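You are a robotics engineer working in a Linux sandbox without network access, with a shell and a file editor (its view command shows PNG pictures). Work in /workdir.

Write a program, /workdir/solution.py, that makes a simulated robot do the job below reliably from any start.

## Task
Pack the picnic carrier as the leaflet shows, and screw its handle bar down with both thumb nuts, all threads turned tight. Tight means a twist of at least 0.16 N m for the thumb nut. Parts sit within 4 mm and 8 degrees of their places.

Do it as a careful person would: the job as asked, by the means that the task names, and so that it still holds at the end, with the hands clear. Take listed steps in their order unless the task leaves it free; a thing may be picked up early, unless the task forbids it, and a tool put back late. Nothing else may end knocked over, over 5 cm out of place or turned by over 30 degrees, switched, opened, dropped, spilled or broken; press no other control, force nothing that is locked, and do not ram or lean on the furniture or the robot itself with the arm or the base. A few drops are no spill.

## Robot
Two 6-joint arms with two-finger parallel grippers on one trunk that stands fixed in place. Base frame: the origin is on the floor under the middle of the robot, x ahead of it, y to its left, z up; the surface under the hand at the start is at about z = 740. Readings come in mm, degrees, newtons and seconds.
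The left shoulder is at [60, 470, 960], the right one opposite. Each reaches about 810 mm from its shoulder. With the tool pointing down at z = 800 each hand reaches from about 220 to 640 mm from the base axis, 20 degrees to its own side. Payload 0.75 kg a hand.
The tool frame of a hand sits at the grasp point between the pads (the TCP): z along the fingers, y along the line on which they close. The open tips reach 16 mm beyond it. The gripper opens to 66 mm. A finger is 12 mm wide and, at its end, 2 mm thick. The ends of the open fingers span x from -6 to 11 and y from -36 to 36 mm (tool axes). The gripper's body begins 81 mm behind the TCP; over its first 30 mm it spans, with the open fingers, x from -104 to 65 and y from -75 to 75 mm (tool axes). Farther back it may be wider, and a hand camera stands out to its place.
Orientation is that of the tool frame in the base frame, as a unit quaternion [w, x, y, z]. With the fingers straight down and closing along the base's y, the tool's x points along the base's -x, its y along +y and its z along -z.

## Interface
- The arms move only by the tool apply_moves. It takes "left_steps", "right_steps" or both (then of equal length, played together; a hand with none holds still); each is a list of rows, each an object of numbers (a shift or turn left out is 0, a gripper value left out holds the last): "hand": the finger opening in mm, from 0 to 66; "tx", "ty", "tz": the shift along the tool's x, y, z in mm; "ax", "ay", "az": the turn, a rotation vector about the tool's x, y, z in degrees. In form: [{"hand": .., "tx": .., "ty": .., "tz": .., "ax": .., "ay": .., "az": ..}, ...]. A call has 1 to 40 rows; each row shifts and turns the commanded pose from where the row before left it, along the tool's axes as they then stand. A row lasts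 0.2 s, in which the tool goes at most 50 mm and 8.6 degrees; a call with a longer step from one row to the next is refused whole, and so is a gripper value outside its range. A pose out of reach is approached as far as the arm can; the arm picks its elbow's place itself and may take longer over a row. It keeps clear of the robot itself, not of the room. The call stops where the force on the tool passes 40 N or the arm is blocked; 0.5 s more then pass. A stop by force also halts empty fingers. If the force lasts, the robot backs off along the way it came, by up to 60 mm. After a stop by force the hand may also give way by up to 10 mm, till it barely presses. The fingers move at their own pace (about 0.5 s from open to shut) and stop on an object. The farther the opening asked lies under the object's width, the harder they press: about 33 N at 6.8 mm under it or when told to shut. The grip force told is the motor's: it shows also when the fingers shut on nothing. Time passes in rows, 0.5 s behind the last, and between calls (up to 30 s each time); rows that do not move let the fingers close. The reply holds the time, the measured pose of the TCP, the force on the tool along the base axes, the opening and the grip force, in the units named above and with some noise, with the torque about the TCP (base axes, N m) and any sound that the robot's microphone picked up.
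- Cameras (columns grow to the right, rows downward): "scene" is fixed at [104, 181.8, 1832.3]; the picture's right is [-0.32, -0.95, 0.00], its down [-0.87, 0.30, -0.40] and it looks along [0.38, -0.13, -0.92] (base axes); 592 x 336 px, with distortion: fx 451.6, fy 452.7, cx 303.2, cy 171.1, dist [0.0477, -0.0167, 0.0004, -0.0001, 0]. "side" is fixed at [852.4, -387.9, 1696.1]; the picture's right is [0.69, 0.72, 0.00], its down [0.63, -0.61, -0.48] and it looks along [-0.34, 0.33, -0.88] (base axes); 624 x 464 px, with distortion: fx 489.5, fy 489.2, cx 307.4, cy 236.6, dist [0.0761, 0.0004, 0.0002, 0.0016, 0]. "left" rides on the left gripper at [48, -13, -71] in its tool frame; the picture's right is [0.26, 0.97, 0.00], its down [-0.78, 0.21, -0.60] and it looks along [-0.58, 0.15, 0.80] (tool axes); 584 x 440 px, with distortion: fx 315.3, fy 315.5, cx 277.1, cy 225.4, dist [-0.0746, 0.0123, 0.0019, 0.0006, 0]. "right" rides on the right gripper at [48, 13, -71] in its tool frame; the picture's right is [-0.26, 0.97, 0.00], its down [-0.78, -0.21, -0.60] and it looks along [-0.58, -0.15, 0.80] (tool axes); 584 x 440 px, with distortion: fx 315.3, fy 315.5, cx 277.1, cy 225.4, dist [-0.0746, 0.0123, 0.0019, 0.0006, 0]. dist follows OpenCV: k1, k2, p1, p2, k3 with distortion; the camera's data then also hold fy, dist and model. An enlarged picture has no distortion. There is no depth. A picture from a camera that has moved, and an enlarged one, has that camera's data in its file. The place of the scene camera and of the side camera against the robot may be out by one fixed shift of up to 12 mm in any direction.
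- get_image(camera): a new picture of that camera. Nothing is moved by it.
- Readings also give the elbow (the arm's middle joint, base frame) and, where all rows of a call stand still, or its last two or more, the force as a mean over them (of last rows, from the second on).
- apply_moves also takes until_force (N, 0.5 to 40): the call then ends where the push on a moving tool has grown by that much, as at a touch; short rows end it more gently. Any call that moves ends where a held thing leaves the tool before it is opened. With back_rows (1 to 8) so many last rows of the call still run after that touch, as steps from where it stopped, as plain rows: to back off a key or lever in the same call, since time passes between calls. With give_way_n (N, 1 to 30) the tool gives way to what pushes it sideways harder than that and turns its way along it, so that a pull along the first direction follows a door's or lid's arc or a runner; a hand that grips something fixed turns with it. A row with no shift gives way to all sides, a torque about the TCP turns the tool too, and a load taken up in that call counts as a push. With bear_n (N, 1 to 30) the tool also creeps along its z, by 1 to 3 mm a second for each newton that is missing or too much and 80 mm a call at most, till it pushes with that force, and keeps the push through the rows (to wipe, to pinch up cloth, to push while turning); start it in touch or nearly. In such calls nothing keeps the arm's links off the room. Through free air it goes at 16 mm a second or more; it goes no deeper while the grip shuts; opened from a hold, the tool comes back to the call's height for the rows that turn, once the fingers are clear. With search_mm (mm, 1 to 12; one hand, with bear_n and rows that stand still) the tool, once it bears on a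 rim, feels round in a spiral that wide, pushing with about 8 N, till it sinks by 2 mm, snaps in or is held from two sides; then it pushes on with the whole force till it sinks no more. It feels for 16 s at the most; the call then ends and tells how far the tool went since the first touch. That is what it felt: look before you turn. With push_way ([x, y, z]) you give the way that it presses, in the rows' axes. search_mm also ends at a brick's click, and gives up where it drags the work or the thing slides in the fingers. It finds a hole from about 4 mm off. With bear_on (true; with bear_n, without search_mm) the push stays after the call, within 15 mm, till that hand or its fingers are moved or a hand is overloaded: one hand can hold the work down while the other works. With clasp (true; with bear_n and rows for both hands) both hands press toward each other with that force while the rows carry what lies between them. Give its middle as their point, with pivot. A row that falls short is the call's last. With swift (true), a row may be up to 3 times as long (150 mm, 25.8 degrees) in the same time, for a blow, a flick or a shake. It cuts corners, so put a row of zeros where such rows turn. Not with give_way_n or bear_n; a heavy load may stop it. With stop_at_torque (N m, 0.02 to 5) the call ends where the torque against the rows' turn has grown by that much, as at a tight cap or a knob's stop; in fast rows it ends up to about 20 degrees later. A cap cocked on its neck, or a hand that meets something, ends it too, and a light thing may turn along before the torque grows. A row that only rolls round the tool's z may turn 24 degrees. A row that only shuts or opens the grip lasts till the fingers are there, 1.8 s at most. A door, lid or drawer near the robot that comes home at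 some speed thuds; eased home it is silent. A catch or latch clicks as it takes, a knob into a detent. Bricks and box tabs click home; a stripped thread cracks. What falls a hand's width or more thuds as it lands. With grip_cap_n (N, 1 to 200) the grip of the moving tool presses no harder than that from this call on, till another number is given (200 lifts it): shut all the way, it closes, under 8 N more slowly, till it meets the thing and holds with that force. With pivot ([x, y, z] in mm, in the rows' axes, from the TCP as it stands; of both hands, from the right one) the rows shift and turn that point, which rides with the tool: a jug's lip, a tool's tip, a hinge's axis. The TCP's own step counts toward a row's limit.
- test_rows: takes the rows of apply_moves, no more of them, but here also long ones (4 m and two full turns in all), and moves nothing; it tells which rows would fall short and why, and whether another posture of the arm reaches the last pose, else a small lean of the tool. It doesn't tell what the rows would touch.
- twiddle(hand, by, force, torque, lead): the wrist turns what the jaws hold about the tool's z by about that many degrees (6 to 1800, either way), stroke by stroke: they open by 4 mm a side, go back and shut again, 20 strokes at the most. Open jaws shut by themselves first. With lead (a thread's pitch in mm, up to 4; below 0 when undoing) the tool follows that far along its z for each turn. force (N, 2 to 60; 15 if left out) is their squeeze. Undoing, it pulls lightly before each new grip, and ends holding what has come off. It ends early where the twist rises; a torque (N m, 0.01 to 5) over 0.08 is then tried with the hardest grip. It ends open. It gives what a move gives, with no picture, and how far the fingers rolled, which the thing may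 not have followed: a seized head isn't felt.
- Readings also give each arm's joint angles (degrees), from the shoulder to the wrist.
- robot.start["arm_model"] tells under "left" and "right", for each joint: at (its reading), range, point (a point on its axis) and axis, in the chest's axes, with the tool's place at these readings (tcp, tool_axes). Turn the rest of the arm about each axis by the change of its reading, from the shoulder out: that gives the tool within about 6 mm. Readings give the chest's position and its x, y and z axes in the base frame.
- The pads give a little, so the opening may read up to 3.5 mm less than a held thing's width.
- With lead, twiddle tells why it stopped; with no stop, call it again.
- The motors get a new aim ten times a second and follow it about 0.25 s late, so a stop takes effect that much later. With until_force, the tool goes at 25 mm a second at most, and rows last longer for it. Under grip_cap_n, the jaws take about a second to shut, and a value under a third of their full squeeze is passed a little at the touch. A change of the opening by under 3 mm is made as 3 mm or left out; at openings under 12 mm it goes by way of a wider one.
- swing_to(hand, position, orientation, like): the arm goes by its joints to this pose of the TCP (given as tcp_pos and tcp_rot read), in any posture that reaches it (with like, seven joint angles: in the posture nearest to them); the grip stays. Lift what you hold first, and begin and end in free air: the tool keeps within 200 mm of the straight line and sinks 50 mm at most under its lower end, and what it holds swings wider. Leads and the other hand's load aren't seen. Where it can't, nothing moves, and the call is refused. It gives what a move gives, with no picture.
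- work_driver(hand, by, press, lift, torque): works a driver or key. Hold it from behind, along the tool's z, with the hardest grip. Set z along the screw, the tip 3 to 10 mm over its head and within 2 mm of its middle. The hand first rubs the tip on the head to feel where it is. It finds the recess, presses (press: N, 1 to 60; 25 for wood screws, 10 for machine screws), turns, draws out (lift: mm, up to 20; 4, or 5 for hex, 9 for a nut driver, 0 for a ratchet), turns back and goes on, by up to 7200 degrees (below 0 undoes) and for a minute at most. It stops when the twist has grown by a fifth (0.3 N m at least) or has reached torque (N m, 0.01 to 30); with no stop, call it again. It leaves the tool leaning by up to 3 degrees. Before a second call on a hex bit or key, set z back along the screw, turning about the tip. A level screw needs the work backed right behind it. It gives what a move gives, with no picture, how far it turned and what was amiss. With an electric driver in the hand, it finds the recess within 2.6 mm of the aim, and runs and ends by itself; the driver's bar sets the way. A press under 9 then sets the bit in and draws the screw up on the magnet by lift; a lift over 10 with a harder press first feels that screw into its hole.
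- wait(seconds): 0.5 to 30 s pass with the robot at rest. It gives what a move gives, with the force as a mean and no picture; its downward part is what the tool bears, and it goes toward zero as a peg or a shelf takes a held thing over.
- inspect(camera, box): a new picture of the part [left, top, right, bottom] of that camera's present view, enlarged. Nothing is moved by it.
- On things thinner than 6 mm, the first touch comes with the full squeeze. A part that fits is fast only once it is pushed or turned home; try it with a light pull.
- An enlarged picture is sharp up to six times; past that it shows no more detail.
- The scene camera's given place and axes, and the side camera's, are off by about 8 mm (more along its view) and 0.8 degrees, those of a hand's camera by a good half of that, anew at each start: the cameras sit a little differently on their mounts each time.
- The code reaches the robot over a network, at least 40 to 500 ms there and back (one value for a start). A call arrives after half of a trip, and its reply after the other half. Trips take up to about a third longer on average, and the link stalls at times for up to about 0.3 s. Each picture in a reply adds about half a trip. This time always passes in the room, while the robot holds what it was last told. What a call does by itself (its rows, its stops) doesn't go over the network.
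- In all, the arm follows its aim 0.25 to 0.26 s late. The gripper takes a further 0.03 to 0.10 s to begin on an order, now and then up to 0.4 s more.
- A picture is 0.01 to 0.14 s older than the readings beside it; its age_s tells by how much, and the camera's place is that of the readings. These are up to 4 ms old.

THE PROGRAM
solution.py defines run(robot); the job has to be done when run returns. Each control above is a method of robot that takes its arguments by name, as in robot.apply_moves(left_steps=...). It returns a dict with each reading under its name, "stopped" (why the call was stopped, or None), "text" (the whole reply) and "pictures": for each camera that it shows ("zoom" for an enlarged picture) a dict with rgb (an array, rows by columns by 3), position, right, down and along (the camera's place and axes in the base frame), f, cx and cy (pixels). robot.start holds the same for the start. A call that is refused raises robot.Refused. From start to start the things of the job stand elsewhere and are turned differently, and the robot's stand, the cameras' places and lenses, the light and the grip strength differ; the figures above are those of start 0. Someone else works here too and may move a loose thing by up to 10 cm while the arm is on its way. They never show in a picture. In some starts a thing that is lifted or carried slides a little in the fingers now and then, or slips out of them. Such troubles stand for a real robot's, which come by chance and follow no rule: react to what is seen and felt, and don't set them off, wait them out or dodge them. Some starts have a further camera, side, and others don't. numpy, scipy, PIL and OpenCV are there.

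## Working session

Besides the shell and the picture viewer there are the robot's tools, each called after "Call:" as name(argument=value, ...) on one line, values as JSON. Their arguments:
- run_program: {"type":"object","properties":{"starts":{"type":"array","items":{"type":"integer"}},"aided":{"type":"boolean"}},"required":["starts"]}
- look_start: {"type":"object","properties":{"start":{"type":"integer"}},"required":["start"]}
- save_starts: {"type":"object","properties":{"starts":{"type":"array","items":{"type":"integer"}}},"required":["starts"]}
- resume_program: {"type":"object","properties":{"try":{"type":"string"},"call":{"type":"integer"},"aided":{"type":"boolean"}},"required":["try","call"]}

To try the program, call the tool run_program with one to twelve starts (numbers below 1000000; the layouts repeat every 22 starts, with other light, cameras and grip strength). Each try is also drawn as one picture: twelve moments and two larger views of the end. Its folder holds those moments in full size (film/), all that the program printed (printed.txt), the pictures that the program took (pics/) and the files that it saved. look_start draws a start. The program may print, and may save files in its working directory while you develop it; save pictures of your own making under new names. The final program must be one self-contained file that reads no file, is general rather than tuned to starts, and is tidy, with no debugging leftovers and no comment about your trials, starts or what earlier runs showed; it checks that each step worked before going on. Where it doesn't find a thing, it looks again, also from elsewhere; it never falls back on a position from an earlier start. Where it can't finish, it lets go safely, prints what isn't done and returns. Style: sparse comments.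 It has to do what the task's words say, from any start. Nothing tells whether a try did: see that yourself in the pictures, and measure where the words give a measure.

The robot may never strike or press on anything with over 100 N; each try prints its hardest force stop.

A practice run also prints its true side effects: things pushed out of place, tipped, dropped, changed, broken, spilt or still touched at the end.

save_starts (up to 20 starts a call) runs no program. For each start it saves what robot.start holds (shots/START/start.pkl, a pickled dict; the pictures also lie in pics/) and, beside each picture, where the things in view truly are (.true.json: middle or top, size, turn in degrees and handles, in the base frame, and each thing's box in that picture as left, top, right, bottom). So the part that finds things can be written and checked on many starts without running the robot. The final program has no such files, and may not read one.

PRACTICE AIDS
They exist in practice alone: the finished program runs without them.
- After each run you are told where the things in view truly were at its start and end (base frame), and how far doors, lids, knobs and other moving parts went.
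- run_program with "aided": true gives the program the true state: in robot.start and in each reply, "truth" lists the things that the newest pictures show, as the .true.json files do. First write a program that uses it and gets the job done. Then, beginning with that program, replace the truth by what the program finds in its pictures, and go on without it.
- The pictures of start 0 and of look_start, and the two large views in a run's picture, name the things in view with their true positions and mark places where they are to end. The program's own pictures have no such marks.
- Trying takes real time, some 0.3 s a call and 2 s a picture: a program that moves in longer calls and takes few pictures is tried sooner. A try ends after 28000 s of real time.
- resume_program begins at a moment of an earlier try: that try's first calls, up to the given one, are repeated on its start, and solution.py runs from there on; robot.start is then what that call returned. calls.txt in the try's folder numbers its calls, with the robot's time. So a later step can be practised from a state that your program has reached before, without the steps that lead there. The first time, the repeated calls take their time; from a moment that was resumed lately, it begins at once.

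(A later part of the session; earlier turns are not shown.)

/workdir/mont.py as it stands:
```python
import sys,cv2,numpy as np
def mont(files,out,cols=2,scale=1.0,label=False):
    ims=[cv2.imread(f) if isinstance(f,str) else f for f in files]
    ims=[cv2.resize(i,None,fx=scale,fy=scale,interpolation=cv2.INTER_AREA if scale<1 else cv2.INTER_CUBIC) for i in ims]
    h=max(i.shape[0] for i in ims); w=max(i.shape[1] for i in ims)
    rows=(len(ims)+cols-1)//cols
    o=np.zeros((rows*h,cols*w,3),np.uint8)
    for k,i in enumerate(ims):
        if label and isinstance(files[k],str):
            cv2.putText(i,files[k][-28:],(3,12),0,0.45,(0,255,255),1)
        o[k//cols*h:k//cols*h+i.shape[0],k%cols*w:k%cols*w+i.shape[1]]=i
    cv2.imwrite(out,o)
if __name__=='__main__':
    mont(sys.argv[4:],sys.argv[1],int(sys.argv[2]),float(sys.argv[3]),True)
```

```bash
cd /workdir && cat src/h_job.py; cat dev/main.py
```

```text
def seated(kind, miss):
    """Whether a part that misses its seat by so much is all the way in. A shallow foot must be in on all sides."""
    if FITS[kind].depth < 10:
        return miss[2] + 50 * np.radians(np.abs(miss[3:5]).max()) < 2.7
    return miss[2] < 4 and norm(miss[3:5]) < 7


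class Job(Cell):
    """The leaflet's steps."""

    def prepare(self):
        for arm in self.arms:
            arm.sync()
        self.persist(self.search, [self.frame, self.leaflet])
        self.persist(self.calibrate, 5)
        self.leaflet.lost = True
        self.persist(self.search, [self.leaflet] + self.parts)
        self.measure_desk()
        checkpoint(self, 'surveyed') #D

    def measure_desk(self):
        """The table is sure to reach as far as the things on it do."""
        rims = np.vstack([put(thing.T, thing.footprint)[:, :2] for thing in self.things()])
        self.desk = np.array([rims.min(0), rims.max(0)])

    def place_frame(self):
        """Bring the frame to where the hands reach all of it."""
        station = choose_station(self.arms, self.desk, self.frame, self.things(self.frame))
        trace('station', self.frame.T[:2, 3], yaw_of(self.frame.T), '->', station[:2, 3], yaw_of(station)) #D
        start = self.frame.T
        for _ in range(12):
            if self.persist(self.work_towards, station):
                break
        if self.frame.T is not start:
            self.persist(self.calibrate, 3)

    def work_towards(self, station):
        """Clear one part from the frame's way, or move the frame. True when nothing is left to do."""
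        left = offset(station, self.frame.T)
        arrived = norm(left[:2]) < 8 and abs(left[5]) < 4
        path = slide_path(self.frame.T, self.frame.T if arrived else station, 25)
        swept = np.vstack([put(T, self.frame.footprint) for T in path])
        choices = [(self.clearing(part, path, swept), part) for part in self.parts]
        transfer, part = min((c for c in choices if c[0] and c[0].arm), key=lambda c: c[0].cost, default=(None, None))
        if transfer:
            trace('clear', part.name, transfer.cost, part.T[:2, 3], '->', transfer.T[:2, 3]) #D
            self.shift(part, transfer)
        elif not arrived:
            self.carry_frame(path)
        return arrived and not transfer

    def clearing(self, part, path, swept):
        """The transfer that takes the part away if it is in the frame's way or would be hemmed in by the carrier."""
        now, carrier = self.points(part), put(path[-1], carrier_before(part.name))
        source = Reach(self.arms, part.kind, part.T, now)
        if not in_the_way(path, part):
            later = Reach(self.arms, part.kind, part.T, np.vstack([self.points(part, self.frame), carrier]))
            if later.taking_costs().min() <= source.taking_costs().min() + REGRIP + 2:
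                return None
        seats = [path[-1] @ pose(seat + Z * FITS[part.kind].early) for seat in dict(STEPS)[part.name]]
        spots, stop_cost = free_spots(part, self.desk, now, swept)
        between = Reach(self.arms, part.kind, spots, np.vstack([now, carrier]))
        return relay(source, Reach(self.arms, part.kind, seats, carrier, True), between, stop_cost, (1, 2, 3))

    def carry_frame(self, path):
        """Pinch the frame and take it, just off the table, as far along the path as one grip allows."""
        frame = self.frame
        cost = np.maximum.accumulate(strains(self.arms, 'frame', path)[..., 0]) + of_grips('frame', 'cost')[:, 0]
        cost += np.linspace(25, 0, len(path))[:, None, None]
        cost[:4] = np.inf
        posts = put(inv(frame.T), frame.crown[frame.crown[:, 2] > TABLE + 40])
        for k in np.argsort(cost, None):
            end, a, row = np.unravel_index(k, cost.shape)
            arm, grip = self.arms[a], grips_on('frame')[row, 0]
            if cost.flat[k] == np.inf:
                raise Trouble('no hand can move the frame')
            others = posts[norm(posts[:, :2] - put(grip.G, grip.pad)[:2], axis=1) > 30]
            if all(tightness(T @ grip.G, grip.opening, np.vstack([self.points(frame), put(T, others)])) < 1 for T in path[:end + 1]):
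                break
        trace('carry', arm.side, row, end, cost.flat[k]) #D
        self.take(arm, frame, grip)
        start, hover = frame.T, 0
        while put(grip.G, grip.pad)[2] < 100 and frame.T[2, 3] < start[2, 3] + 2.5 and hover < 25:
            hover += 5
            arm.follow([arm.joints(shifted(start, hover * Z) @ inv(frame.held))], learn=False)
        trace('  lifted', hover, offset(frame.T, start)) #D
        way = np.array([shifted(T, hover * Z) @ inv(frame.held) for T in slide_path(start, path[end], 40)])
        arm.follow(timed(arm, arm.joints(way), 50.0), learn=False)
        lag = offset(path[end], frame.T) * [1, 1, 0, 0, 0, 1]
        lead = nudged(path[end], lag.clip(-15, 15)) @ inv(frame.held)
        arm.follow(arm.line(shifted(lead, hover * Z), 30, way[-1]), learn=False)
        trace('  carried', lag, offset(frame.T, path[end]), arm.gap) #D
        arm.move(standing(frame.T) @ inv(frame.held), 15, learn=False)
        self.let_go(arm)
        frame.T = standing(frame.T)
        self.spot(arm.look(), frame)

    def seat_for(self, kind, seat):
        """The seat's pose in the frame's axes, as near to its place as the tier or flask under it allows."""
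        under = [part for part in self.packed() if part.kind in ('tier', 'flask') and norm(part.seat[:2, 3] - seat[:2]) < 10]
        if not under:
            return pose(seat)
        below = max(under, key=lambda part: part.seat[2, 3])
        top, play = put(below.seat, Z * below.height)[:2], 0.3 if kind == 'divider' else 0.7
        yaw = wrap(yaw_of(below.seat), 90) if below.kind == 'tier' else 0
        return level((*np.clip(seat[:2], top - play, top + play), seat[2]), yaw - np.clip(yaw, -0.4, 0.4))

    def fetch(self, name, seats):
        """Take one of the loose parts of this name so that it can go on one of the seats."""
        kind = name.split()[-1]
        ends = np.array([self.frame.T @ shifted(self.seat_for(kind, seat), FITS[kind].early * Z) for seat in seats])
        for _ in range(5):
            choices = []
            for part in (part for part in self.parts if part.name == name and part.seat is None):
                points = self.points(part)
                source, target = Reach(self.arms, kind, part.T, points), Reach(self.arms, kind, ends, points, True)
                transfer = relay(source, target)
                if transfer.cost > source.taking_costs().min() + target.cost.min() + REGRIP:
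                    spots, stop_cost = free_spots(part, self.desk, points, self.frame.crown)
                    transfer = relay(source, target, Reach(self.arms, kind, spots, points), stop_cost, (0, 1, 2, 3))
                choices.append((transfer, part))
            transfer, part = min(choices, key=lambda choice: choice[0].cost)
            trace('fetch', name, transfer.cost, transfer.stops, transfer.arm and transfer.T[:2, 3]) #D
            if not transfer.arm and not part.not_at:
                part.lost, part.not_at = True, [part.T[:3, 3] + 20 * Z]
                raise Again(f'no grip takes the {name} where it seems to be')
            if not transfer.arm:
                self.make_room(part)
            elif transfer.stops:
                self.shift(part, transfer)
            else:
                if kind == 'lid':
                    # In the hand, the lid hides the carrier.
                    self.travel(transfer.arm, shifted(transfer.T @ transfer.leave.G, 50 * Z), 66)
                    self.see_carrier(transfer.arm, transfer.arm.look())
                self.take(transfer.arm, part, transfer.take)
                return transfer.arm, seats[norm(ends - transfer.T, axis=(1, 2)).argmin()], transfer.leave
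        raise Again(f'no grip takes the {name} to its place')

    def make_room(self, wanted):
        """Move the nearest loose part that may be hemming the wanted one in."""
        near = [part for part in self.parts if part.seat is None and part is not wanted
                and norm(part.T[:2, 3] - wanted.T[:2, 3]) < part.radius + part.height + wanted.radius + 30]
        for part in sorted(near, key=lambda part: norm(part.T[:2, 3] - wanted.T[:2, 3]) - part.radius - part.height):
            points = self.points(part)
            spots, stop_cost = free_spots(part, self.desk, points, self.frame.crown)
            spots = spots[(stop_cost < REGRIP + 1) & (norm(spots[:, :2, 3] - wanted.T[:2, 3], axis=1) > 200)]
            transfer = relay(Reach(self.arms, part.kind, part.T, points), Reach(self.arms, part.kind, spots, points))
            if transfer.arm:
                return self.shift(part, transfer)
        raise Trouble(f'no grip takes the {wanted.name} to its place')

    def observe(self, arm, S):
        """Measure the load and the carrier, and make sure that this hold still takes the load to the seat S."""
        self.see_carrier(arm, self.see_load(arm))
        part = arm.load
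        askew, tool = tilt_of(inv(part.grip.G @ part.held)), self.frame.T @ shifted(S, FITS[part.kind].early * Z) @ inv(part.held)
        if askew > (7 if part.kind == 'nut' else 12) or rise_of_hand(tool, arm.gap, self.points(part), -1) or strain(arm, tool) == np.inf:
            trace('  askew', askew, rise_of_hand(tool, arm.gap, self.points(part), -1), strain(arm, tool)) #D
            raise Again(f'the {part.name} has slid too far in the fingers')

    def pack(self, name, seats):
        """Put one part of this name on one of the seats. Returns that seat."""
        arm, seat, grip = self.fetch(name, seats)
        part, S = arm.load, self.seat_for(arm.load.kind, seat)
        S = S @ level((0, 0, 0), yaw_of(grip.G @ inv(part.grip.G)))
        if part.kind == 'nut':
            self.start_nut(arm, S)
        else:
            self.insert(arm, S)
        self.let_go(arm)
        self.confirm(arm, part, S)
        return seat

    def insert(self, arm, S):
        """Lower the load onto the seat S, wiggling as it enters."""
        part, (depth, early, sway, twist) = arm.load, FITS[arm.load.kind]

        def goal(up, aside=(0, 0), yaw=0.0):
            return self.frame.T @ S @ level((*aside, up), yaw) @ inv(part.held)

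        self.travel(arm, goal(depth + 15))
        self.observe(arm, S)
        for attempt, aside in enumerate([(0, 0), (0, 0), (1.5, 0), (-1.5, 0), (0, 1.5), (0, -1.5), (3, 0), (-3, 0)]):
            arm.move(goal(depth + 5), 40)
            self.observe(arm, S)
            if part.kind == 'bar':
                self.watch_bar(arm)
            arm.move(goal(depth + 2.5, aside), 20)
            arm.settle(goal(depth + 2.5, aside), 0.6, part.held[:3, 3])
            trace('  aligned', offset(arm.T @ part.held, goal(0) @ part.held)) #D
            bottom = early or (0.5 if part.kind == 'cup' else -3)
            low = max(depth - (12 if part.kind == 'bar' else 6), bottom)
            phases = np.linspace(0, 1, 25)
            size = (1 + 0.5 * bool(attempt)) * np.minimum(1, 6 * np.minimum(phases, 1 - phases))
            wiggle = [goal(depth + 2 + s * (low - depth - 2), aside + k * sway * np.array([np.cos(6 * np.pi * s), np.sin(6 * np.pi * s)]),
                           k * twist * np.sin(5 * np.pi * s)) for s, k in zip(phases, size)]
            arm.follow(arm.joints(np.array(wiggle)), learn=False)
            trace('  wiggled', low, offset(arm.T @ part.held, goal(0) @ part.held)) #D
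            if low > bottom and (inv(self.frame.T @ S) @ part.T)[2, 3] < low + 4:
                arm.move(goal(bottom), 20, learn=False)
            self.observe(arm, S)
            miss = offset(inv(self.frame.T) @ part.T, S)
            trace('  bottom', miss) #D
            if seated(part.kind, miss - np.r_[early * Z, 0, 0, 0]):
                arm.move(goal(miss[2] + 0.8), 15, learn=False)
                arm.settle(goal(miss[2] + 0.8), 0.7, part.held[:3, 3], 3 * (part.kind in ('tier', 'lid', 'cup')))
                trace('  centred', offset(inv(self.frame.T) @ part.T, S)) #D
                return
            arm.move(shifted(arm.T, Z * (depth + 5 - miss[2])), 20, learn=False)
        raise Again(f'the {part.name} does not go in')

    def watch_bar(self, arm):
        """The hand's camera can't see the bar's ends, so a fixed camera tells how they stand to the studs."""
        bar, corners = arm.load, np.r_[np.eye(3), -np.eye(3)] * [70, 60, 20]
        for camera in sorted(self.cameras):
            boxes = [self.cameras[camera].box_round(put(self.frame.T, corners + [x, 0, 180])) for x in (POST - 20, 20 - POST)]
            views = [self.fixed_view(camera, box) for box in boxes]
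            bar.T = arm.T @ bar.held
            if self.register(camera, views, np.array([3, 3, 3, 0.4, 0.4, 0.4])):
                fit = Fit([(self.furnish(view, bar), bar.shape) for view in views], bar.T, np.array([3, 3, 1, 1, 1, 1]), None, WIDE)
                trace('  bar', camera, fit.score, fit.count, offset(inv(self.frame.T) @ fit.T, inv(self.frame.T) @ bar.T), fit.spread, show='bar', view=self.furnish(views[0], bar), items=[(bar.shape, fit.T)]) #D
                if fit.score > 0.3 and fit.spread[:2].max() < 0.8:
                    bar.T, bar.held = fit.T, inv(arm.T) @ fit.T
                    return

    def confirm(self, arm, part, S):
        """Look whether the part that was let go sits on the seat S."""
        view = arm.look()
        part.T = self.frame.T @ S @ level((0, 0, 8 * (part.kind == 'nut')), yaw_of(inv(self.frame.T @ S) @ part.T))
        self.see_carrier(arm, view)
        finder = Finder(self.furnish(view, part))
        fit = finder.rate(part, Fit([(finder.view, part.shape)], part.T, np.array([3, 3, 4, 2, 2, 3]), None, WIDE), True)
        miss = offset(inv(self.frame.T) @ fit.T, S)
        trace('RESULT', part.name, fit.merit, fit.score, miss, show='result', view=finder.view, items=[(part.shape, fit.T)]) #D
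        part.T = fit.T
        if fit.merit < 0.12:
            part.lost = True
            raise Again(f'the {part.name} did not stay')
        if part.kind != 'nut' and (norm(miss[:2]) > 3.2 or not seated(part.kind, miss)):
            raise Again(f'the {part.name} does not sit right')
        part.seat = inv(self.frame.T) @ fit.T

    def over_stud(self, arm, S, up, roll, held):
        """The tool pose that has a nut, sitting at held in the fingers, up over the seat S with the wrist at this roll."""
        T = level(put(self.frame.T @ S, up * Z))
        return T @ level((0, 0, 0), arm.joints(T @ inv(held))[5] - roll) @ inv(held)

    def start_nut(self, arm, S):
        """Set the held nut on its stud and turn it until the thread has it."""
        nut, depth = arm.load, FITS['nut'].depth

        def goal(up, roll=-130, aside=(0, 0)):
            return self.over_stud(arm, S @ pose((*aside, 0)), depth + up, roll, nut.held)

        self.travel(arm, goal(40))
        self.observe(arm, S)
        for aside in [(0, 0), (0, 0), (1.5, 0), (-1.5, 0), (0, 1.5), (0, -1.5)]:
            self.travel(arm, goal(25), margin=3.0)
            self.observe(arm, S)
            arm.move(goal(2, aside=aside), 30)
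            arm.settle(goal(2, aside=aside), 0.5, nut.held[:3, 3])
            trace('  aligned', offset(inv(self.frame.T) @ arm.T @ nut.held, S)[:3]) #D
            turning = [goal(max(2 - k * 0.7, -5.5), -130 + 7.5 * k, aside) for k in range(38)]
            arm.follow(arm.joints(np.array(turning)), learn=False)
            self.observe(arm, S)
            miss = offset(inv(self.frame.T) @ nut.T, S)
            trace('  turned', miss[:3], arm.twist) #D
            if miss[2] < depth - 1.8 and norm(miss[:2]) < 3:
                arm.move(arm.T, 15, learn=False)
                return
            arm.move(shifted(arm.T, 12 * Z), 20, learn=False)
        raise Again('the nut does not start on its stud')

    def tighten(self, nut):
        """Run a started nut down, stroke by stroke, and turn it tight."""
        S = pose((np.sign(nut.seat[0, 3]) * POST, 0, POST_TOP + 10.5))
        centred, deep = (inv(Grip((0, 0, 9.5), 90, 0, 27, pad=(x, 0, 10)).G) for x in (0.5, 2.5))
        arm = min(self.arms, key=lambda arm: strain(arm, self.over_stud(arm, S, 5, 0, centred)))
        idle, up, home = [], nut.seat[2, 3] - S[2, 3], False
        self.travel(arm, self.over_stud(arm, S, up + 25, -140, centred), 38, margin=3.0)
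        for _ in range(20):
            self.see_carrier(arm, arm.look())
            tool = self.over_stud(arm, S, up, -60 if home else -145, deep if home else centred)
            arm.move(tool, 40)
            arm.settle(tool, 0.7, (0, 0, 10), 3)
            arm.fingers(0, grip_cap_n=200)
            trace('  grip', offset(arm.T, tool)[:3], arm.gap, 'up', up) #D
            if not 23 < arm.gap < 29:
                raise Again('the fingers miss the nut')
            # A hand that lags behind the sinking nut would lift the carrier and shake the tiers about.
            arm.follow([arm.joints(shifted(arm.T, -2 * Z))], learn=False)
            if home and self.twist_home(arm, np.median(idle) if idle else 0.15):
                self.let_go(arm)
                arm.sync()
                return
            before = arm.q[5]
            if not home and arm.roll(290, 15.0, stop_at_torque=0.08):
                idle.append(arm.twist)
                up = max(up - 290 / 360, 0)
                trace('  stroke', arm.twist, arm.gap, arm.q[5]) #D
                arm.fingers(38)
                arm.roll(-290)
            else:
                trace('  met', arm.twist, arm.gap, arm.q[5] - before) #D
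                up, home = max(up - (arm.q[5] - before) / 360, 0), not home
                arm.play([arm.aim, shifted(arm.aim, 10 * Z), shifted(arm.aim, 30 * Z)], 38)
                arm.sync()
                self.travel(arm, self.over_stud(arm, S, up + 25, -60 if home else -145, centred), margin=3.0)
            nut.seat = shifted(S, up * Z)
        raise Trouble('a nut does not come tight')

    def twist_home(self, arm, idle):
        """Turn on by small steps. True once the twist, less the wrist's own friction, is well over what is asked."""
        twists, gap = [0.0], arm.gap
        for _ in range(30):
            arm.roll(3.0 if twists[-1] < 0.08 else 1.0)
            twists.append(arm.twist - idle)
            if min(twists[-2:]) > 0.25 or arm.gap < gap - 2:
                break
        trace('  twists', idle, np.array(twists), gap, arm.gap) #D
        arm.roll(-2.0)
        return np.sort(twists)[-2] > 0.22

    def run(self):
        self.todo = [name for name, seats in STEPS for _ in seats] if not RESUMED else self.todo
        if self.frame.lost:
            self.prepare()
        if len(self.calibration.places) < 2 and not self.packed():
            self.place_frame()
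        for name, seats in STEPS:
            seats = [s for s in seats if not any(p.name == name and norm(p.seat[:2, 3] - s[:2]) < 10 for p in self.packed())]
            while seats:
                checkpoint(self, name) #D
                seats.remove(self.persist(self.pack, name, seats))
                if name == 'nut':
                    checkpoint(self, 'tighten') #D
                    nut = next(p for p in self.packed() if p.kind == 'nut' and not hasattr(p, 'tight'))
                    self.persist(self.tighten, nut)
                    nut.tight = True
                self.todo.remove(name)
        self.park_both()


import pickle, time, traceback, base64, zlib
np.set_printoptions(precision=2, suppress=True, linewidth=200)
RESUMED = False
OUT = functools.lru_cache(None)(lambda: open('trace.txt', 'w'))
LOG, NSHOT, T0 = [], [0], time.time()
class Rec:
    def __init__(s, robot): s.r = robot; s.start = robot.start; s.Refused = robot.Refused; LOG.append(('start', {}, robot.start))
    def __getattr__(s, name):
        def f(**k):
            r = getattr(s.r, name)(**k); LOG.append((name, k, r)); return r
        return f
def overlay(view, items, k=1):
    im = cv2.resize(view.rgb[..., ::-1].clip(0, 255).astype(np.uint8), None, fx=k, fy=k, interpolation=cv2.INTER_CUBIC)
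    for n, (shape, T) in enumerate(items):
        for u in view.pixels(put(T, view.outline(shape, T)[0])):
            cv2.circle(im, tuple(((u + .5) * k * 16 - 8).astype(int)), 8, [(255, 255, 0), (255, 0, 255), (0, 255, 0)][n % 3], -1, cv2.LINE_AA, 4)
    return im
def trace(*a, show=None, view=None, items=(), quiet=False):
    n = len(LOG) - 1 + BASE_CALL
    print(n, *[f'{x:.2f}' if isinstance(x, (float, np.floating)) else x for x in a], file=OUT(), flush=True)
    if show: keep(n, show, view, items); NSHOT[0] += 1; cv2.imwrite(f'o{n:04d}_{NSHOT[0] % 10}{show}.jpg', overlay(view, items), [1, 88])
SHOTS, JOB = [], []
def name_of(shape):
    if isinstance(shape, Group): return [(name_of(s), T) for s, T in shape.members]
    return next((k for k, v in SHAPES.items() if v is shape), None) or ('hand' if shape.solids is HAND else 'forearm' if shape.solids[0] is FOREARM else float(2 * (shape.solids[0].corners[:, 1].min() + 0.1)))
def keep(n, show, view, items):
    d = {k: v for k, v in view.__dict__.items() if k not in ('rgb', 'bodies')}
    d['jpg'] = cv2.imencode('.jpg', view.rgb.clip(0, 255).astype(np.uint8), [1, 96, cv2.IMWRITE_JPEG_SAMPLING_FACTOR, cv2.IMWRITE_JPEG_SAMPLING_FACTOR_444])[1]
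    SHOTS.append(dict(n=n, show=show, view=d, bodies=[(name_of(s), T, m) for s, T, m in view.bodies], items=[(name_of(s), T) for s, T in items],
                      things=[(t.name, t.T, t.seat, t.held, t.lost) for t in JOB[0].things()]))
def state_of(job):
    return dict(arms=[{k: v for k, v in a.__dict__.items() if k not in ('robot', 'both', 'load')} for a in job.arms],
        things=[{k: v for k, v in t.__dict__.items() if k in ('T', 'seat', 'lost', 'not_at', 'tight')} for t in [job.frame, job.leaflet] + job.parts],
        cams={k: v.T for k, v in job.cameras.items()}, todo=job.todo, desk=job.desk, x=job.calibration.x, places=job.calibration.places,
        mounts=[job.calibration.mounts[a] for a in job.arms], sights=[(job.arms.index(s[0]), *s[1:]) for s in job.calibration.sights],
        pics={k: {**p, 'rgb': p['rgb'].shape} for k, p in job.robot.start['pictures'].items()}, call=len(LOG) - 1 + BASE_CALL,
        start={k: job.robot.start[k] for k in ('arm_model', 'chest position')})
def checkpoint(job, tag):
    print('=====', len(LOG) - 1 + BASE_CALL, tag, f'real {time.time() - T0:.0f}', file=OUT(), flush=True)
    pickle.dump(state_of(job), open(f'cp{len(LOG) - 1 + BASE_CALL:04d}.pkl', 'wb'))
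def restore(robot, st):
    last = dict(robot.start)
    robot.start = {**last, **st['start'], 'pictures': {k: {**p, 'rgb': np.zeros(p['rgb'], np.uint8)} for k, p in st['pics'].items()}}
    for a in st['arms']:
        s = a['side']
        for k, v in ((s + '_tcp_rot', [1, 0, 0, 0]), (s + '_tcp_pos', [0, 0, 0]), (s + '_finger_gap', 0), (s + '_wrist_torque', [0, 0, 0]), (s + '_joint angles', [])): robot.start.setdefault(k, v)
    job = Job(robot)
    for a, d in zip(job.arms, st['arms']): a.__dict__.update(d)
    for t, d in zip([job.frame, job.leaflet] + job.parts, st['things']): t.__dict__.update(d)
    for k, T in st['cams'].items(): job.cameras[k].T = T
    job.desk = st.get('desk', DESK)
    c = job.calibration; job.todo, c.x, c.places, c.mounts = st['todo'], st['x'], st['places'], dict(zip(job.arms, st['mounts']))
    c.sights = [(job.arms[s[0]], *s[1:]) for s in st['sights']]
    return job
BASE_CALL = 0
def run(robot):
    global RESUMED, BASE_CALL
    robot = Rec(robot)
    try:
        if 'STATE' in globals():
            st = pickle.loads(zlib.decompress(base64.b64decode(STATE))); job = restore(robot, st); RESUMED = True; BASE_CALL = st['call']
        else: job = Job(robot)
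        JOB.append(job); job.run(); print('FINISHED', f'real {time.time() - T0:.0f}')
    except Exception as e: traceback.print_exc(file=OUT()); OUT().flush(); print(repr(e))
    finally:
        for n, k, r in LOG:
            for p in r.get('pictures', {}).values(): p['rgb'] = p['rgb'].shape
        pickle.dump(LOG, open('log.pkl', 'wb')); pickle.dump(SHOTS, open('shots.pkl', 'wb'))
        print('END', job.todo)
```

```bash
cd /workdir && cat dev/off.py dev/ed.py dev/lg.py dev/acc.py dev/hl.py dev/dry.py; ls runs | tail -30; grep -n "AGAIN" runs/032_*/trace.txt | head -60
```

```text
import sys,glob,pickle,os,json
os.environ['OMP_NUM_THREADS']='1'
sys.path[:0]=['/workdir']
exec(compile(''.join(open(f).read() for f in sorted(glob.glob('/workdir/src/[a-y]_*.py')))+open('/workdir/dev/main.py').read(),'/workdir/solution.py','exec'))
from mont import mont
NAME={'carrier frame':'frame','cross divider':'divider','tier lid':'lid','sake flask':'flask','sake cup':'cup','spice shaker':'shaker','handle bar':'bar','thumb nut':'nut'}
def truth_pose(t): return level([*t['centre'][:2],TABLE],t['yaw'])
def shape_of(k):
    if isinstance(k,list): return Group([(shape_of(s),T) for s,T in k])
    if isinstance(k,float): return finger_shape(round(k,1))
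    return SHAPES[k] if k in SHAPES else Shape(HAND) if k=='hand' else Shape([FOREARM])
def shots_of(run):
    out=pickle.load(open(glob.glob(f'/workdir/runs/{run}*/shots.pkl')[0],'rb'))
    for s in out:
        v=View.__new__(View); v.__dict__.update(s['view']); v.bodies=[(shape_of(k),T,m) for k,T,m in s['bodies']]
        s['get']=lambda v=v:(lambda w:(setattr(w,'rgb',cv2.imdecode(w.jpg,1).astype(np.float32)),w)[1])(copy.copy(v))
    return out
def plots(cells,cols,xl,yl,size=(300,230),out='/tmp/m.png'):
    ims=[]
    for title,series in cells:
        im=np.full((size[1],size[0],3),255,np.uint8)
        f=lambda x,y:(int((x-xl[0])/(xl[1]-xl[0])*size[0]),int((yl[1]-y)/(yl[1]-yl[0])*size[1]))
        for g in np.arange(-4,4.1,.5): cv2.line(im,f(xl[0],g),f(xl[1],g),(0,0,0) if g==0 else (215,215,215)); cv2.line(im,f(g,yl[0]),f(g,yl[1]),(0,0,0) if g==0 else (215,215,215))
        for xs,ys,col in series:
            for x,y in zip(xs,ys): cv2.circle(im,f(x,y),1,col,-1)
        cv2.putText(im,title,(3,14),0,.45,(0,0,0)); cv2.rectangle(im,(0,0),(size[0]-1,size[1]-1),(0,0,0)); ims.append(im)
    cv2.imwrite(out,np.vstack([np.hstack(ims[i:i+cols]) for i in range(0,len(ims),cols)]))
def sub(p,a,b,n=1):
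    p='/workdir/'+p; s=open(p).read(); assert s.count(a)==n,(p,a,s.count(a)); open(p,'w').write(s.replace(a,b))
def cut(p,a,z,b):
    """replace from the start of a up to (not including) z"""
    p='/workdir/'+p; s=open(p).read(); assert s.count(a)==1,(p,a,s.count(a)); i=s.index(a); j=s.index(z,i+1) if z else len(s); open(p,'w').write(s[:i]+b+s[j:])
import sys,glob,pickle,numpy as np
np.set_printoptions(precision=1,suppress=True,linewidth=200)
L=pickle.load(open(glob.glob(f'/workdir/runs/{sys.argv[1]}*/log.pkl')[0],'rb'))
base=int(sys.argv[4]) if len(sys.argv)>4 else 0
for n in range(int(sys.argv[2]),int(sys.argv[3])+1):
    name,k,r=L[n-base]
    if name in('get_image','inspect'): continue
    s='left' if 'left_steps' in k or k.get('hand')=='left' else 'right'
    rows=k.get(s+'_steps',[]); tot=np.sum([[x.get(c,0) for c in('tx','ty','tz','ax','ay','az')] for x in rows],0) if rows else ''
    extra=[l for l in r['text'].split('\n') if not l.startswith(('left_','right_','time','chest'))]
    print(n,name[:5],s[0],len(rows),tot,np.array(r[s+'_tcp_pos']),np.delete(r[s+'_joint angles'],2),r[s+'_finger_gap'],np.array(r[s+'_ft_force']),' '.join(extra)[:230])
exec(open('/workdir/dev/off.py').read())
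import re
def final(run):
    L=pickle.load(open(run+'/log.pkl','rb'))
    seen={}
    for n,k,r in L[::-1]:
        t=r.get('truth')
        if t and len(t)>=14: return t
    return None
for run in sorted(sum([glob.glob(f'/workdir/runs/{a}*') for a in sys.argv[1:]],[])):
    t=final(run)
    if not t: print(run,'no truth'); continue
    fr=t[0]; bar=next(x for x in t if x['name']=='handle bar'); nuts=[x for x in t if x['name']=='thumb nut']
    F=truth_pose(fr)
    d=np.array(nuts[0]['centre'][:2])-nuts[1]['centre'][:2]
    if abs(norm(d)-2*POST)<3:
        y=np.degrees(np.arctan2(d[1],d[0])); y=fr['yaw']+wrap(y-fr['yaw'],180)
        c=(np.array(nuts[0]['centre'][:2])+nuts[1]['centre'][:2]+fr['centre'][:2])/3
        F=level((*c,TABLE),y)
    cps=sorted(glob.glob(run+'/cp*.pkl')); st=pickle.load(open(cps[-1],'rb'))
    names=['frame','leaflet']+[n for n,s in STEPS for _ in s]
    print('==',os.path.basename(run))
    for x in t[1:]:
        name=NAME.get(x['name'],x['name']); p=put(inv(F),x['centre'])
        if name in ('nut','leaflet'): continue
        seat=min(dict(STEPS)[name],key=lambda s:norm(p[:2]-s[:2]))
        est=[d['seat'] for n,d in zip(names,st['things']) if n==name and d['seat'] is not None and norm(d['seat'][:2,3]-seat[:2])<10]
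        e=est[0][:2,3]-seat[:2] if est else np.zeros(2)
        print(f"{name:11s} true {p[0]-seat[0]:5.1f} {p[1]-seat[1]:5.1f} |{norm(p[:2]-seat[:2]):4.1f}| yaw {wrap(x['yaw']-yaw_of(F),90) if name.split()[-1] in('tier','lid','divider','bar') else 0:5.1f} tilt {x['tilt']} z {x['centre'][2]}   est {e[0]:5.1f} {e[1]:5.1f}")
exec(open('/workdir/dev/off.py').read())
# all held shots: measured tilt against true tilt
out=[]
for run in sorted(sum([glob.glob(f'/workdir/runs/{a}*') for a in sys.argv[1:]],[])):
    run=os.path.basename(run); L=pickle.load(open(f'/workdir/runs/{run}/log.pkl','rb')); name={}; cur=None
    for l in open(f'/workdir/runs/{run}/trace.txt'):
        if ' took ' in l: cur=l.split(' took ')[1].split(' left')[0].split(' right')[0]
        if '  held ' in l: name[int(l.split()[0])]=(cur,l.strip())
    for s in shots_of(run):
        if s['show']!='held': continue
        nm,l=name[s['n']]; F=s['items'][0][1]; th=Thing(nm); c=put(F,Z*th.height/2)
        tr=[x for x in L[s['n']][2].get('truth',[]) if NAME.get(x['name'],x['name'])==nm]
        if not tr: continue
        t=min(tr,key=lambda x:norm(x['centre']-c))
        if abs(t['tilt']-tilt_of(F))>3 or t['tilt']>5: print(run,nm,'true tilt',t['tilt'],'est',round(tilt_of(F),1),(t['centre']-c).round(),l[:90])
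exec(open('/workdir/dev/off.py').read())
import lay
checkpoint=lambda *a:None
class Dry(Job):
    def take(s,arm,t,g): arm.load=t; t.grip=g; t.held=inv(g.G); s.out.append(f'{t.name[:5]}:{arm.side[0]}{g.tilt}({strain(arm,t.T@g.G):.0f}+{tightness(t.T@g.G,g.opening,s.points(t)):.0f})')
    def put_down(s,arm,T,g): arm.load.T=T; arm.load=None; s.out[-1]+='v'
    def calibrate(s,n): pass
    def carry_frame(s,path): s.frame.T=path[-1]; s.out.append(f'FRAME{path[-1][:2,3].round()}{yaw_of(path[-1]):.0f}')
    def pack(s,name,seats):
        arm,seat,g=s.fetch(name,seats); t=arm.load; T=s.frame.T@pose(seat); T2=shifted(T,FITS[t.kind].early*Z)@g.G
        s.out[-1]+=f'>({strain(arm,T2):.0f}+{tightness(T2,g.width+RELEASE,s.points(t)):.0f})'; t.seat=pose(seat); t.T=T; arm.load=None; return seat
    def tighten(s,n): pass
    def travel(s,*a): pass
    def see_carrier(s,*a): pass
    def park_both(s): pass
    def recover(s): pass
trace=lambda *a,**k:None
Arm.look=lambda s:None
for n in map(int,sys.argv[1:]):
    st=pickle.load(open(f'/workdir/shots/{n}/start.pkl','rb')); j=Dry(type('R',(),{'start':st})); j.out=[]; t0=time.time()
    for t in lay.things(n):
        if t['name']=='leaflet': continue
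        x=next(x for x in [j.frame]+j.parts if x.name==NAME.get(t['name'],t['name']) and x.lost); x.T=truth_pose(t); x.lost=False
    j.measure_desk(); j.desk[1,0]=800
    try: j.run()
    except Trouble as e: j.out.append('TROUBLE '+str(e))
    print(n,f'{time.time()-t0:.0f}s',len(j.out),*j.out,flush=True)
026_start34
026_start8
027_start0
028_start1
028_start2
028_start3
028_start4
029_start4
030_start1
030_start2
030_start4
030_start5
030_start6
030_start7
031_start10
031_start11
031_start12
031_start13
031_start14
031_start15
031_start8
031_start9
032_start11
032_start12
032_start13
032_start16
032_start17
032_start18
032_start19
032_start9
runs/032_start12/trace.txt:74:98 AGAIN the divider is not in the fingers
runs/032_start12/trace.txt:77:101 AGAIN the divider stands elsewhere
runs/032_start13/trace.txt:181:270 AGAIN the flask slipped from the hand
runs/032_start13/trace.txt:207:317 AGAIN the flask slipped from the hand
runs/032_start17/trace.txt:48:53 AGAIN the nut is not in the fingers
runs/032_start17/trace.txt:51:56 AGAIN the nut stands elsewhere
runs/032_start17/trace.txt:120:167 AGAIN the white tier slipped from the hand
runs/032_start18/trace.txt:220:333 AGAIN the lid slipped from the hand
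runs/032_start18/trace.txt:232:362 AGAIN the lid has slid too far in the fingers
runs/032_start18/trace.txt:261:418 AGAIN the shaker has slid too far in the fingers
runs/032_start18/trace.txt:265:429 AGAIN the shaker is not where it was
runs/032_start18/trace.txt:296:476 AGAIN the shaker is nowhere to be seen
runs/032_start19/trace.txt:194:320 AGAIN the shaker has slid too far in the fingers
```

```bash
cd /workdir && ls runs/032_start13 | grep -v '^o0\|^cp' ; sed -n 165,235p runs/032_start13/trace.txt | cut -c1-200; ls runs/032_start13/o03*; cat runs/032_start13/printed.txt | tail -30 | cut -c1-250
```

```text
calls.txt
film
film.png
log.pkl
pics
printed.txt
shots.pkl
solution.py
trace.txt
251   held 0.75 141 [ 2.34  0.29 -0.99 -1.9   0.51  0.51] gap 8.40
251   carrier 0.68 299 [ 0.33 -0.    0.03  0.    0.01  0.  ]
252   aligned [ 0.39  0.25 18.04  0.13  0.06 -0.05]
253   wiggled 9.30 [-0.37 -0.67  7.92 -0.18  0.09 -0.41]
255   held 0.68 121 [ 2.41  0.28 -1.03 -1.92  1.    0.5 ] gap 8.40
255   carrier 0.64 308 [-0.17 -0.06  0.22 -0.04 -0.01 -0.03]
255   bottom [ 0.99 -0.13  5.46 -0.01  0.33 -0.04]
256   centred [ 0.07 -0.11  6.88  0.13 -0.09  0.15]
260   carrier 0.67 332 [ 0.39  0.01 -0.04 -0.05 -0.01 -0.01]
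260 RESULT shaker 0.52 0.68 [ 0.02  0.06  1.29  0.01 -0.11  0.16]
===== 260 flask real 295
260 fetch flask 0.00 0 [387.83 -35.61]
263 spot flask 0.41 0.53 [-0.21  0.38  0.01  0.    0.   -0.  ] 1.00
266   near flask 0.42 0.49 1.00 182 [-0.03 -0.31  0.18  0.05  0.08 -0.  ]
269 took flask right tilt 0.00 gap 24.30 [ 0.    0.74 -0.5  -0.1   0.06 -0.47] q [ 49.  22. 108.  -2.  49.  63.]
270 STOP right stopped in row 7 (right hand): the held thing left the tool; the commanded pose is now the measured one
270 AGAIN the flask slipped from the hand
285 register scene 0.64 [-0.16  0.93  1.68 -0.17 -0.31  0.19]
285 search flask 0.46 [ 311.23 -182.63  739.37]
285 searched
285 fetch flask 0.00 0 [387.83 -35.61]
287 spot flask 0.32 0.41 [ 0.13  0.79  0.03  0.   -0.   -0.  ] 1.00
289   near flask 0.35 0.39 1.00 180 [-0.04 -0.11  0.12  0.05 -0.01 -0.  ]
292 took flask right tilt 0.00 gap 24.30 [ 0.76  0.33 -0.68  0.05  0.1  -0.4 ] q [49. 28. 99. -2. 53. 64.]
294   held 0.59 173 [ 0.75 -0.09 -1.06 -0.13  0.29 -0.  ] gap 24.30
294   carrier 0.52 479 [-0.32  0.2  -1.3   0.03 -0.25  0.1 ]
296   held 0.60 174 [ 0.82 -0.08 -1.28 -0.13  0.22 -0.  ] gap 24.30
296   carrier 0.53 421 [ 0.21 -0.25  0.11  0.04 -0.01 -0.02]
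299   aligned [ 0.23 -0.38 17.66 -0.07 -0.13 -0.19]
300   wiggled 9.30 [ 0.05  0.42 11.98  0.07  0.08 -0.05]
302   held 0.54 157 [ 0.86 -0.07 -1.33 -0.14  0.62 -0.  ] gap 24.30
302   carrier 0.51 445 [-0.01  0.12 -0.13 -0.02  0.11 -0.17]
302   bottom [-0.44 -0.03  1.55  0.02 -0.13  0.21]
303   centred [-0.25 -0.1   1.7  -0.1  -0.02 -0.19]
307   carrier 0.50 746 [-0.05  0.22 -0.09 -0.03 -0.15  0.14]
307 RESULT flask 0.49 0.68 [ 0.17 -0.01  2.06 -0.12 -0.21 -0.33]
===== 307 flask real 327
307 fetch flask 7.73 1 [ 490.47 -122.15]
309 spot flask 0.49 0.57 [-0.4  -0.43  0.02 -0.01 -0.   -0.  ] 1.00
313   near flask 0.30 0.58 1.00 146 [-0.61  0.01  0.54 -0.01 -0.03 -0.  ]
316 took flask right tilt 30.00 gap 24.30 [ 1.1   0.31  1.41 -0.07  0.16 -0.11] q [30. 63. 42. -1. 45. -1.]
317 STOP right stopped in row 8 (right hand): the held thing left the tool; the commanded pose is now the measured one
317 AGAIN the flask slipped from the hand
329 register scene 0.65 [ 0.33 -0.36  0.54  0.02  0.15 -0.05]
329 search flask None None
329 searched
339 register side 0.58 [ 2.72 -7.75  2.82 -0.55  0.09  0.35]
339 search flask None None
339 searched
341 search flask None None
341 searched
343 search flask None None
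343 searched
345 search flask None None
345 searched
347 search flask None None
347 searched
350 search flask None None
350 searched
352 search flask None None
352 searched
355 search flask None None
355 searched
357 search flask None None
357 searched
360 search flask None None
360 searched
362 search flask None None
362 searched
364 search flask None None
364 searched
runs/032_start13/o0302_0carrier.jpg
runs/032_start13/o0302_9held.jpg
runs/032_start13/o0307_1carrier.jpg
runs/032_start13/o0307_2result.jpg
runs/032_start13/o0309_3spot.jpg
runs/032_start13/o0313_4near.jpg
runs/032_start13/o0329_5reg.jpg
runs/032_start13/o0329_6search.jpg
runs/032_start13/o0339_7reg.jpg
runs/032_start13/o0339_8search.jpg
runs/032_start13/o0341_9search.jpg
runs/032_start13/o0343_0search.jpg
runs/032_start13/o0345_1search.jpg
runs/032_start13/o0347_2search.jpg
runs/032_start13/o0350_3search.jpg
runs/032_start13/o0352_4search.jpg
runs/032_start13/o0355_5search.jpg
runs/032_start13/o0357_6search.jpg
runs/032_start13/o0360_7search.jpg
runs/032_start13/o0362_8search.jpg
runs/032_start13/o0364_9search.jpg
runs/032_start13/o0366_0search.jpg
Trouble('the flask is nowhere to be seen')
END ['flask', 'cup', 'cup', 'bar', 'nut', 'nut']
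```

```bash
cd /workdir && sed -n 212,300p runs/032_start18/trace.txt | cut -c1-200; ls runs/032_start18/o04*; ls runs/032_start18/o035*
```

```text
322 RESULT pink tier 0.53 0.69 [-0.63 -0.92  0.27  0.21  0.07  0.07]
===== 322 lid real 398
322 fetch lid 2.90 0 [338.02 -63.36]
324   carrier 0.58 344 [ 0.15 -0.27 -0.64 -0.17 -0.06 -0.09]
326 spot lid 0.70 0.82 [-0.66  0.17  0.45 -0.02  0.    0.07] 0.97
329   near lid 0.47 0.75 0.86 268 [ 0.25 -0.13  1.17 -0.18 -0.09 -0.04]
332 took lid left tilt 10.00 gap 22.10 [ 0.51  0.59  0.03  0.18 -0.12 -0.17] q [-29.  35. 110. -15.  36. 105.]
333 STOP left stopped in row 8 (left hand): the held thing left the tool; the commanded pose is now the measured one
333 AGAIN the lid slipped from the hand
345 register scene 0.66 [ 0.28 -0.47 -0.17  0.04 -0.14  0.04]
345 search lid 0.61 [388.87 180.67 738.9 ]
345 searched
345 fetch lid 3.38 0 [337.94 -63.22]
347   carrier 0.58 297 [-0.07  0.02  0.14  0.03  0.01  0.05]
349 spot lid 0.27 0.39 [ 0.55 -0.94  0.01 -0.    0.    1.79] 0.92
352   near lid 0.14 0.28 0.79 232 [ 1.12  0.48  0.15 -0.06 -0.1   0.43]
360 took lid left tilt 10.00 gap 21.80 [ 2.89 -1.28  3.9   0.13  0.22  0.2 ] q [-42.  42.  95.  -2.  33.  19.]
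362   held 0.70 207 [ 4.66  0.06 -2.27  0.45 -5.17  0.59] gap 21.80
362   carrier hidden 0.72 27 [-0.06 -0.36  0.23  0.01  0.03 -0.02]
362   askew 5.18 0.00 inf
362 AGAIN the lid has slid too far in the fingers
366   held 0.69 204 [ 4.76  0.12 -2.45 -0.1  -2.57  0.75] gap 21.80
368   down [-0.8   0.35  1.24 -0.06  0.29 -0.15]
373 spot lid 0.58 0.73 [ 2.75 -0.63  0.68 -0.01 -0.01 -0.26] 0.94
373 fetch lid 2.83 0 [337.94 -63.27]
375   carrier 0.42 351 [ 0.3   0.54  0.61 -0.03 -0.03 -0.11]
377 spot lid 0.59 0.76 [-0.16  0.76  0.26  0.02 -0.01  0.21] 0.96
380   near lid 0.35 0.70 0.87 269 [-0.14 -0.25  0.99  0.09 -0.06 -0.  ]
383 took lid left tilt 10.00 gap 22.10 [-0.47  0.21  0.01 -0.11  0.05  0.15] q [-47.  37. 105.  20.  36. -90.]
385   held 0.72 264 [-0.43  0.   -0.99 -0.41  0.01 -0.13] gap 22.10
385   carrier hidden 0.00 0 [0. 0. 0. 0. 0. 0.]
387   held 0.74 263 [-0.48 -0.01 -1.08 -0.36  0.05 -0.19] gap 22.10
387   carrier hidden 0.00 0 [0. 0. 0. 0. 0. 0.]
391   aligned [-0.27  0.16  6.61  0.14  0.1  -0.12]
392   wiggled -2 [ 0.82 -0.54  0.3  -0.07 -0.03  0.08]
394   held 0.73 263 [-0.5   0.01 -1.16 -0.62 -0.11 -0.27] gap 22.10
394   carrier hidden 0.00 0 [0. 0. 0. 0. 0. 0.]
394   bottom [-0.58 -1.    1.18 -0.37 -0.02  0.13]
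397   centred [-0.1  -0.24  2.71 -0.14 -0.02  0.02]
401   carrier hidden 0.68 57 [-0.28 -0.97 -0.27  0.04  0.06 -0.1 ]
401 RESULT lid 0.65 0.78 [0.34 0.1  0.2  0.05 0.   0.17]
===== 401 shaker real 459
401 fetch shaker 5.92 0 [337.8   75.41]
404 spot shaker 0.43 0.55 [-0.09  1.22 -0.    0.   -0.    0.  ] 1.00
407   near shaker 0.41 0.48 1.00 171 [-0.17  0.01  0.04  0.   -0.05 -0.  ]
416 took shaker right tilt 14.00 gap 8.30 [-0.21 -0.01  0.35  0.05 -0.12  0.07] q [17. 63. 41.  2. 64.  5.]
418   held 0.40 86 [ -2.46  -0.56   7.39  -0.01 -25.29  -0.6 ] gap 8.30
418   carrier 0.31 399 [-0.92 19.   -0.2   0.05 -0.01  0.22]
418   askew 25.29 42.99 inf
418 AGAIN the shaker has slid too far in the fingers
422   held 0.59 115 [  1.47  -0.55   1.65   0.12 -36.37  -0.58] gap 8.30
424   down [ 2.64  2.56  0.23  0.54 -0.53 -0.05]
429 spot shaker 0.12 0.24 [ 1.98 -2.    0.    0.    0.    0.  ] 1.00
429 AGAIN the shaker is not where it was
441 register scene 0.64 [ 0.04  4.68 -0.32  0.21  0.08 -0.13]
441 search shaker None None
441 searched
451 register side 0.56 [ 2.81  6.98  2.76  0.3  -0.02  0.09]
451 search shaker None None
451 searched
453 search shaker None None
453 searched
455 search shaker None None
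455 searched
457 search shaker None None
457 searched
459 search shaker None None
459 searched
461 search shaker None None
461 searched
463 search shaker None None
463 searched
466 search shaker None None
466 searched
468 search shaker None None
468 searched
470 search shaker None None
470 searched
472 search shaker None None
472 searched
474 search shaker None None
474 searched
476 search shaker None None
476 searched
476 AGAIN the shaker is nowhere to be seen
488 register scene 0.64 [-0.01  0.02  0.03  0.02  0.    0.  ]
488 search shaker None None
488 searched
498 register side 0.56 [ 0.3   0.44  0.39  0.03 -0.   -0.04]
runs/032_start18/o0401_0result.jpg
runs/032_start18/o0404_1spot.jpg
runs/032_start18/o0407_2near.jpg
runs/032_start18/o0418_3held.jpg
runs/032_start18/o0418_4carrier.jpg
runs/032_start18/o0422_5held.jpg
runs/032_start18/o0429_6spot.jpg
runs/032_start18/o0441_7reg.jpg
runs/032_start18/o0441_8search.jpg
runs/032_start18/o0451_0search.jpg
runs/032_start18/o0451_9reg.jpg
runs/032_start18/o0453_1search.jpg
runs/032_start18/o0455_2search.jpg
runs/032_start18/o0457_3search.jpg
runs/032_start18/o0459_4search.jpg
runs/032_start18/o0461_5search.jpg
runs/032_start18/o0463_6search.jpg
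runs/032_start18/o0466_7search.jpg
runs/032_start18/o0468_8search.jpg
runs/032_start18/o0470_9search.jpg
runs/032_start18/o0472_0search.jpg
runs/032_start18/o0474_1search.jpg
runs/032_start18/o0476_2search.jpg
runs/032_start18/o0488_3reg.jpg
runs/032_start18/o0488_4search.jpg
runs/032_start18/o0498_5reg.jpg
runs/032_start18/o0498_6search.jpg
runs/032_start18/o0352_0near.jpg
```

```bash
cd /workdir && python3 mont.py /tmp/m.png 3 0.8 runs/032_start18/o0349_*spot.jpg runs/032_start18/o0352_0near.jpg runs/032_start18/o0362_*held.jpg runs/032_start18/o0418_3held.jpg runs/032_start18/o0422_5held.jpg runs/032_start18/o0429_6spot.jpg; python3 - <<'E'
import pickle
for r,a in (('032_start18',(349,352,429)),('032_start13',(329,341,350))):
    L=pickle.load(open(f'/workdir/runs/{r}/log.pkl','rb'))
    for n in a:
        for t in L[n][2].get('truth',[]):
            if t['tilt']>3 or 'lid' in t['name']: print(r,n,t)
E
```

```text
032_start18 349 {'name': 'tier lid', 'centre': [385.0, 179.0, 759.0], 'size': [110.0, 110.0, 29.0], 'yaw': -57.0, 'tilt': 4, 'foot_top_z': [739.0, 779.0]}
032_start18 352 {'name': 'tier lid', 'centre': [385.0, 179.0, 759.0], 'size': [110.0, 110.0, 29.0], 'yaw': -57.0, 'tilt': 4, 'foot_top_z': [739.0, 779.0]}
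032_start18 429 {'name': 'tier lid', 'centre': [334.0, -41.0, 895.0], 'size': [110.0, 110.0, 29.0], 'yaw': 180.0, 'tilt': 0, 'foot_top_z': [881.0, 910.0]}
032_start18 429 {'name': 'spice shaker', 'centre': [326.0, -217.0, 754.0], 'size': [28.0, 28.0, 80.0], 'yaw': -61.0, 'tilt': 90, 'foot_top_z': [739.0, 769.0]}
032_start13 329 {'name': 'tier lid', 'centre': [430.0, 57.0, 895.0], 'size': [110.0, 110.0, 29.0], 'yaw': 45.0, 'tilt': 0, 'foot_top_z': [881.0, 910.0]}
032_start13 329 {'name': 'sake flask', 'centre': [592.0, -53.0, 762.0], 'size': [44.0, 44.0, 116.0], 'yaw': -13.0, 'tilt': 90, 'foot_top_z': [731.0, 793.0]}
032_start13 341 {'name': 'tier lid', 'centre': [430.0, 57.0, 895.0], 'size': [110.0, 110.0, 29.0], 'yaw': 45.0, 'tilt': 0, 'foot_top_z': [881.0, 910.0]}
032_start13 341 {'name': 'sake flask', 'centre': [592.0, -53.0, 762.0], 'size': [44.0, 44.0, 116.0], 'yaw': -13.0, 'tilt': 90, 'foot_top_z': [731.0, 793.0]}
032_start13 350 {'name': 'tier lid', 'centre': [430.0, 57.0, 895.0], 'size': [110.0, 110.0, 29.0], 'yaw': 45.0, 'tilt': 0, 'foot_top_z': [881.0, 910.0]}
032_start13 350 {'name': 'sake flask', 'centre': [592.0, -53.0, 762.0], 'size': [44.0, 44.0, 116.0], 'yaw': -13.0, 'tilt': 90, 'foot_top_z': [731.0, 793.0]}
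```

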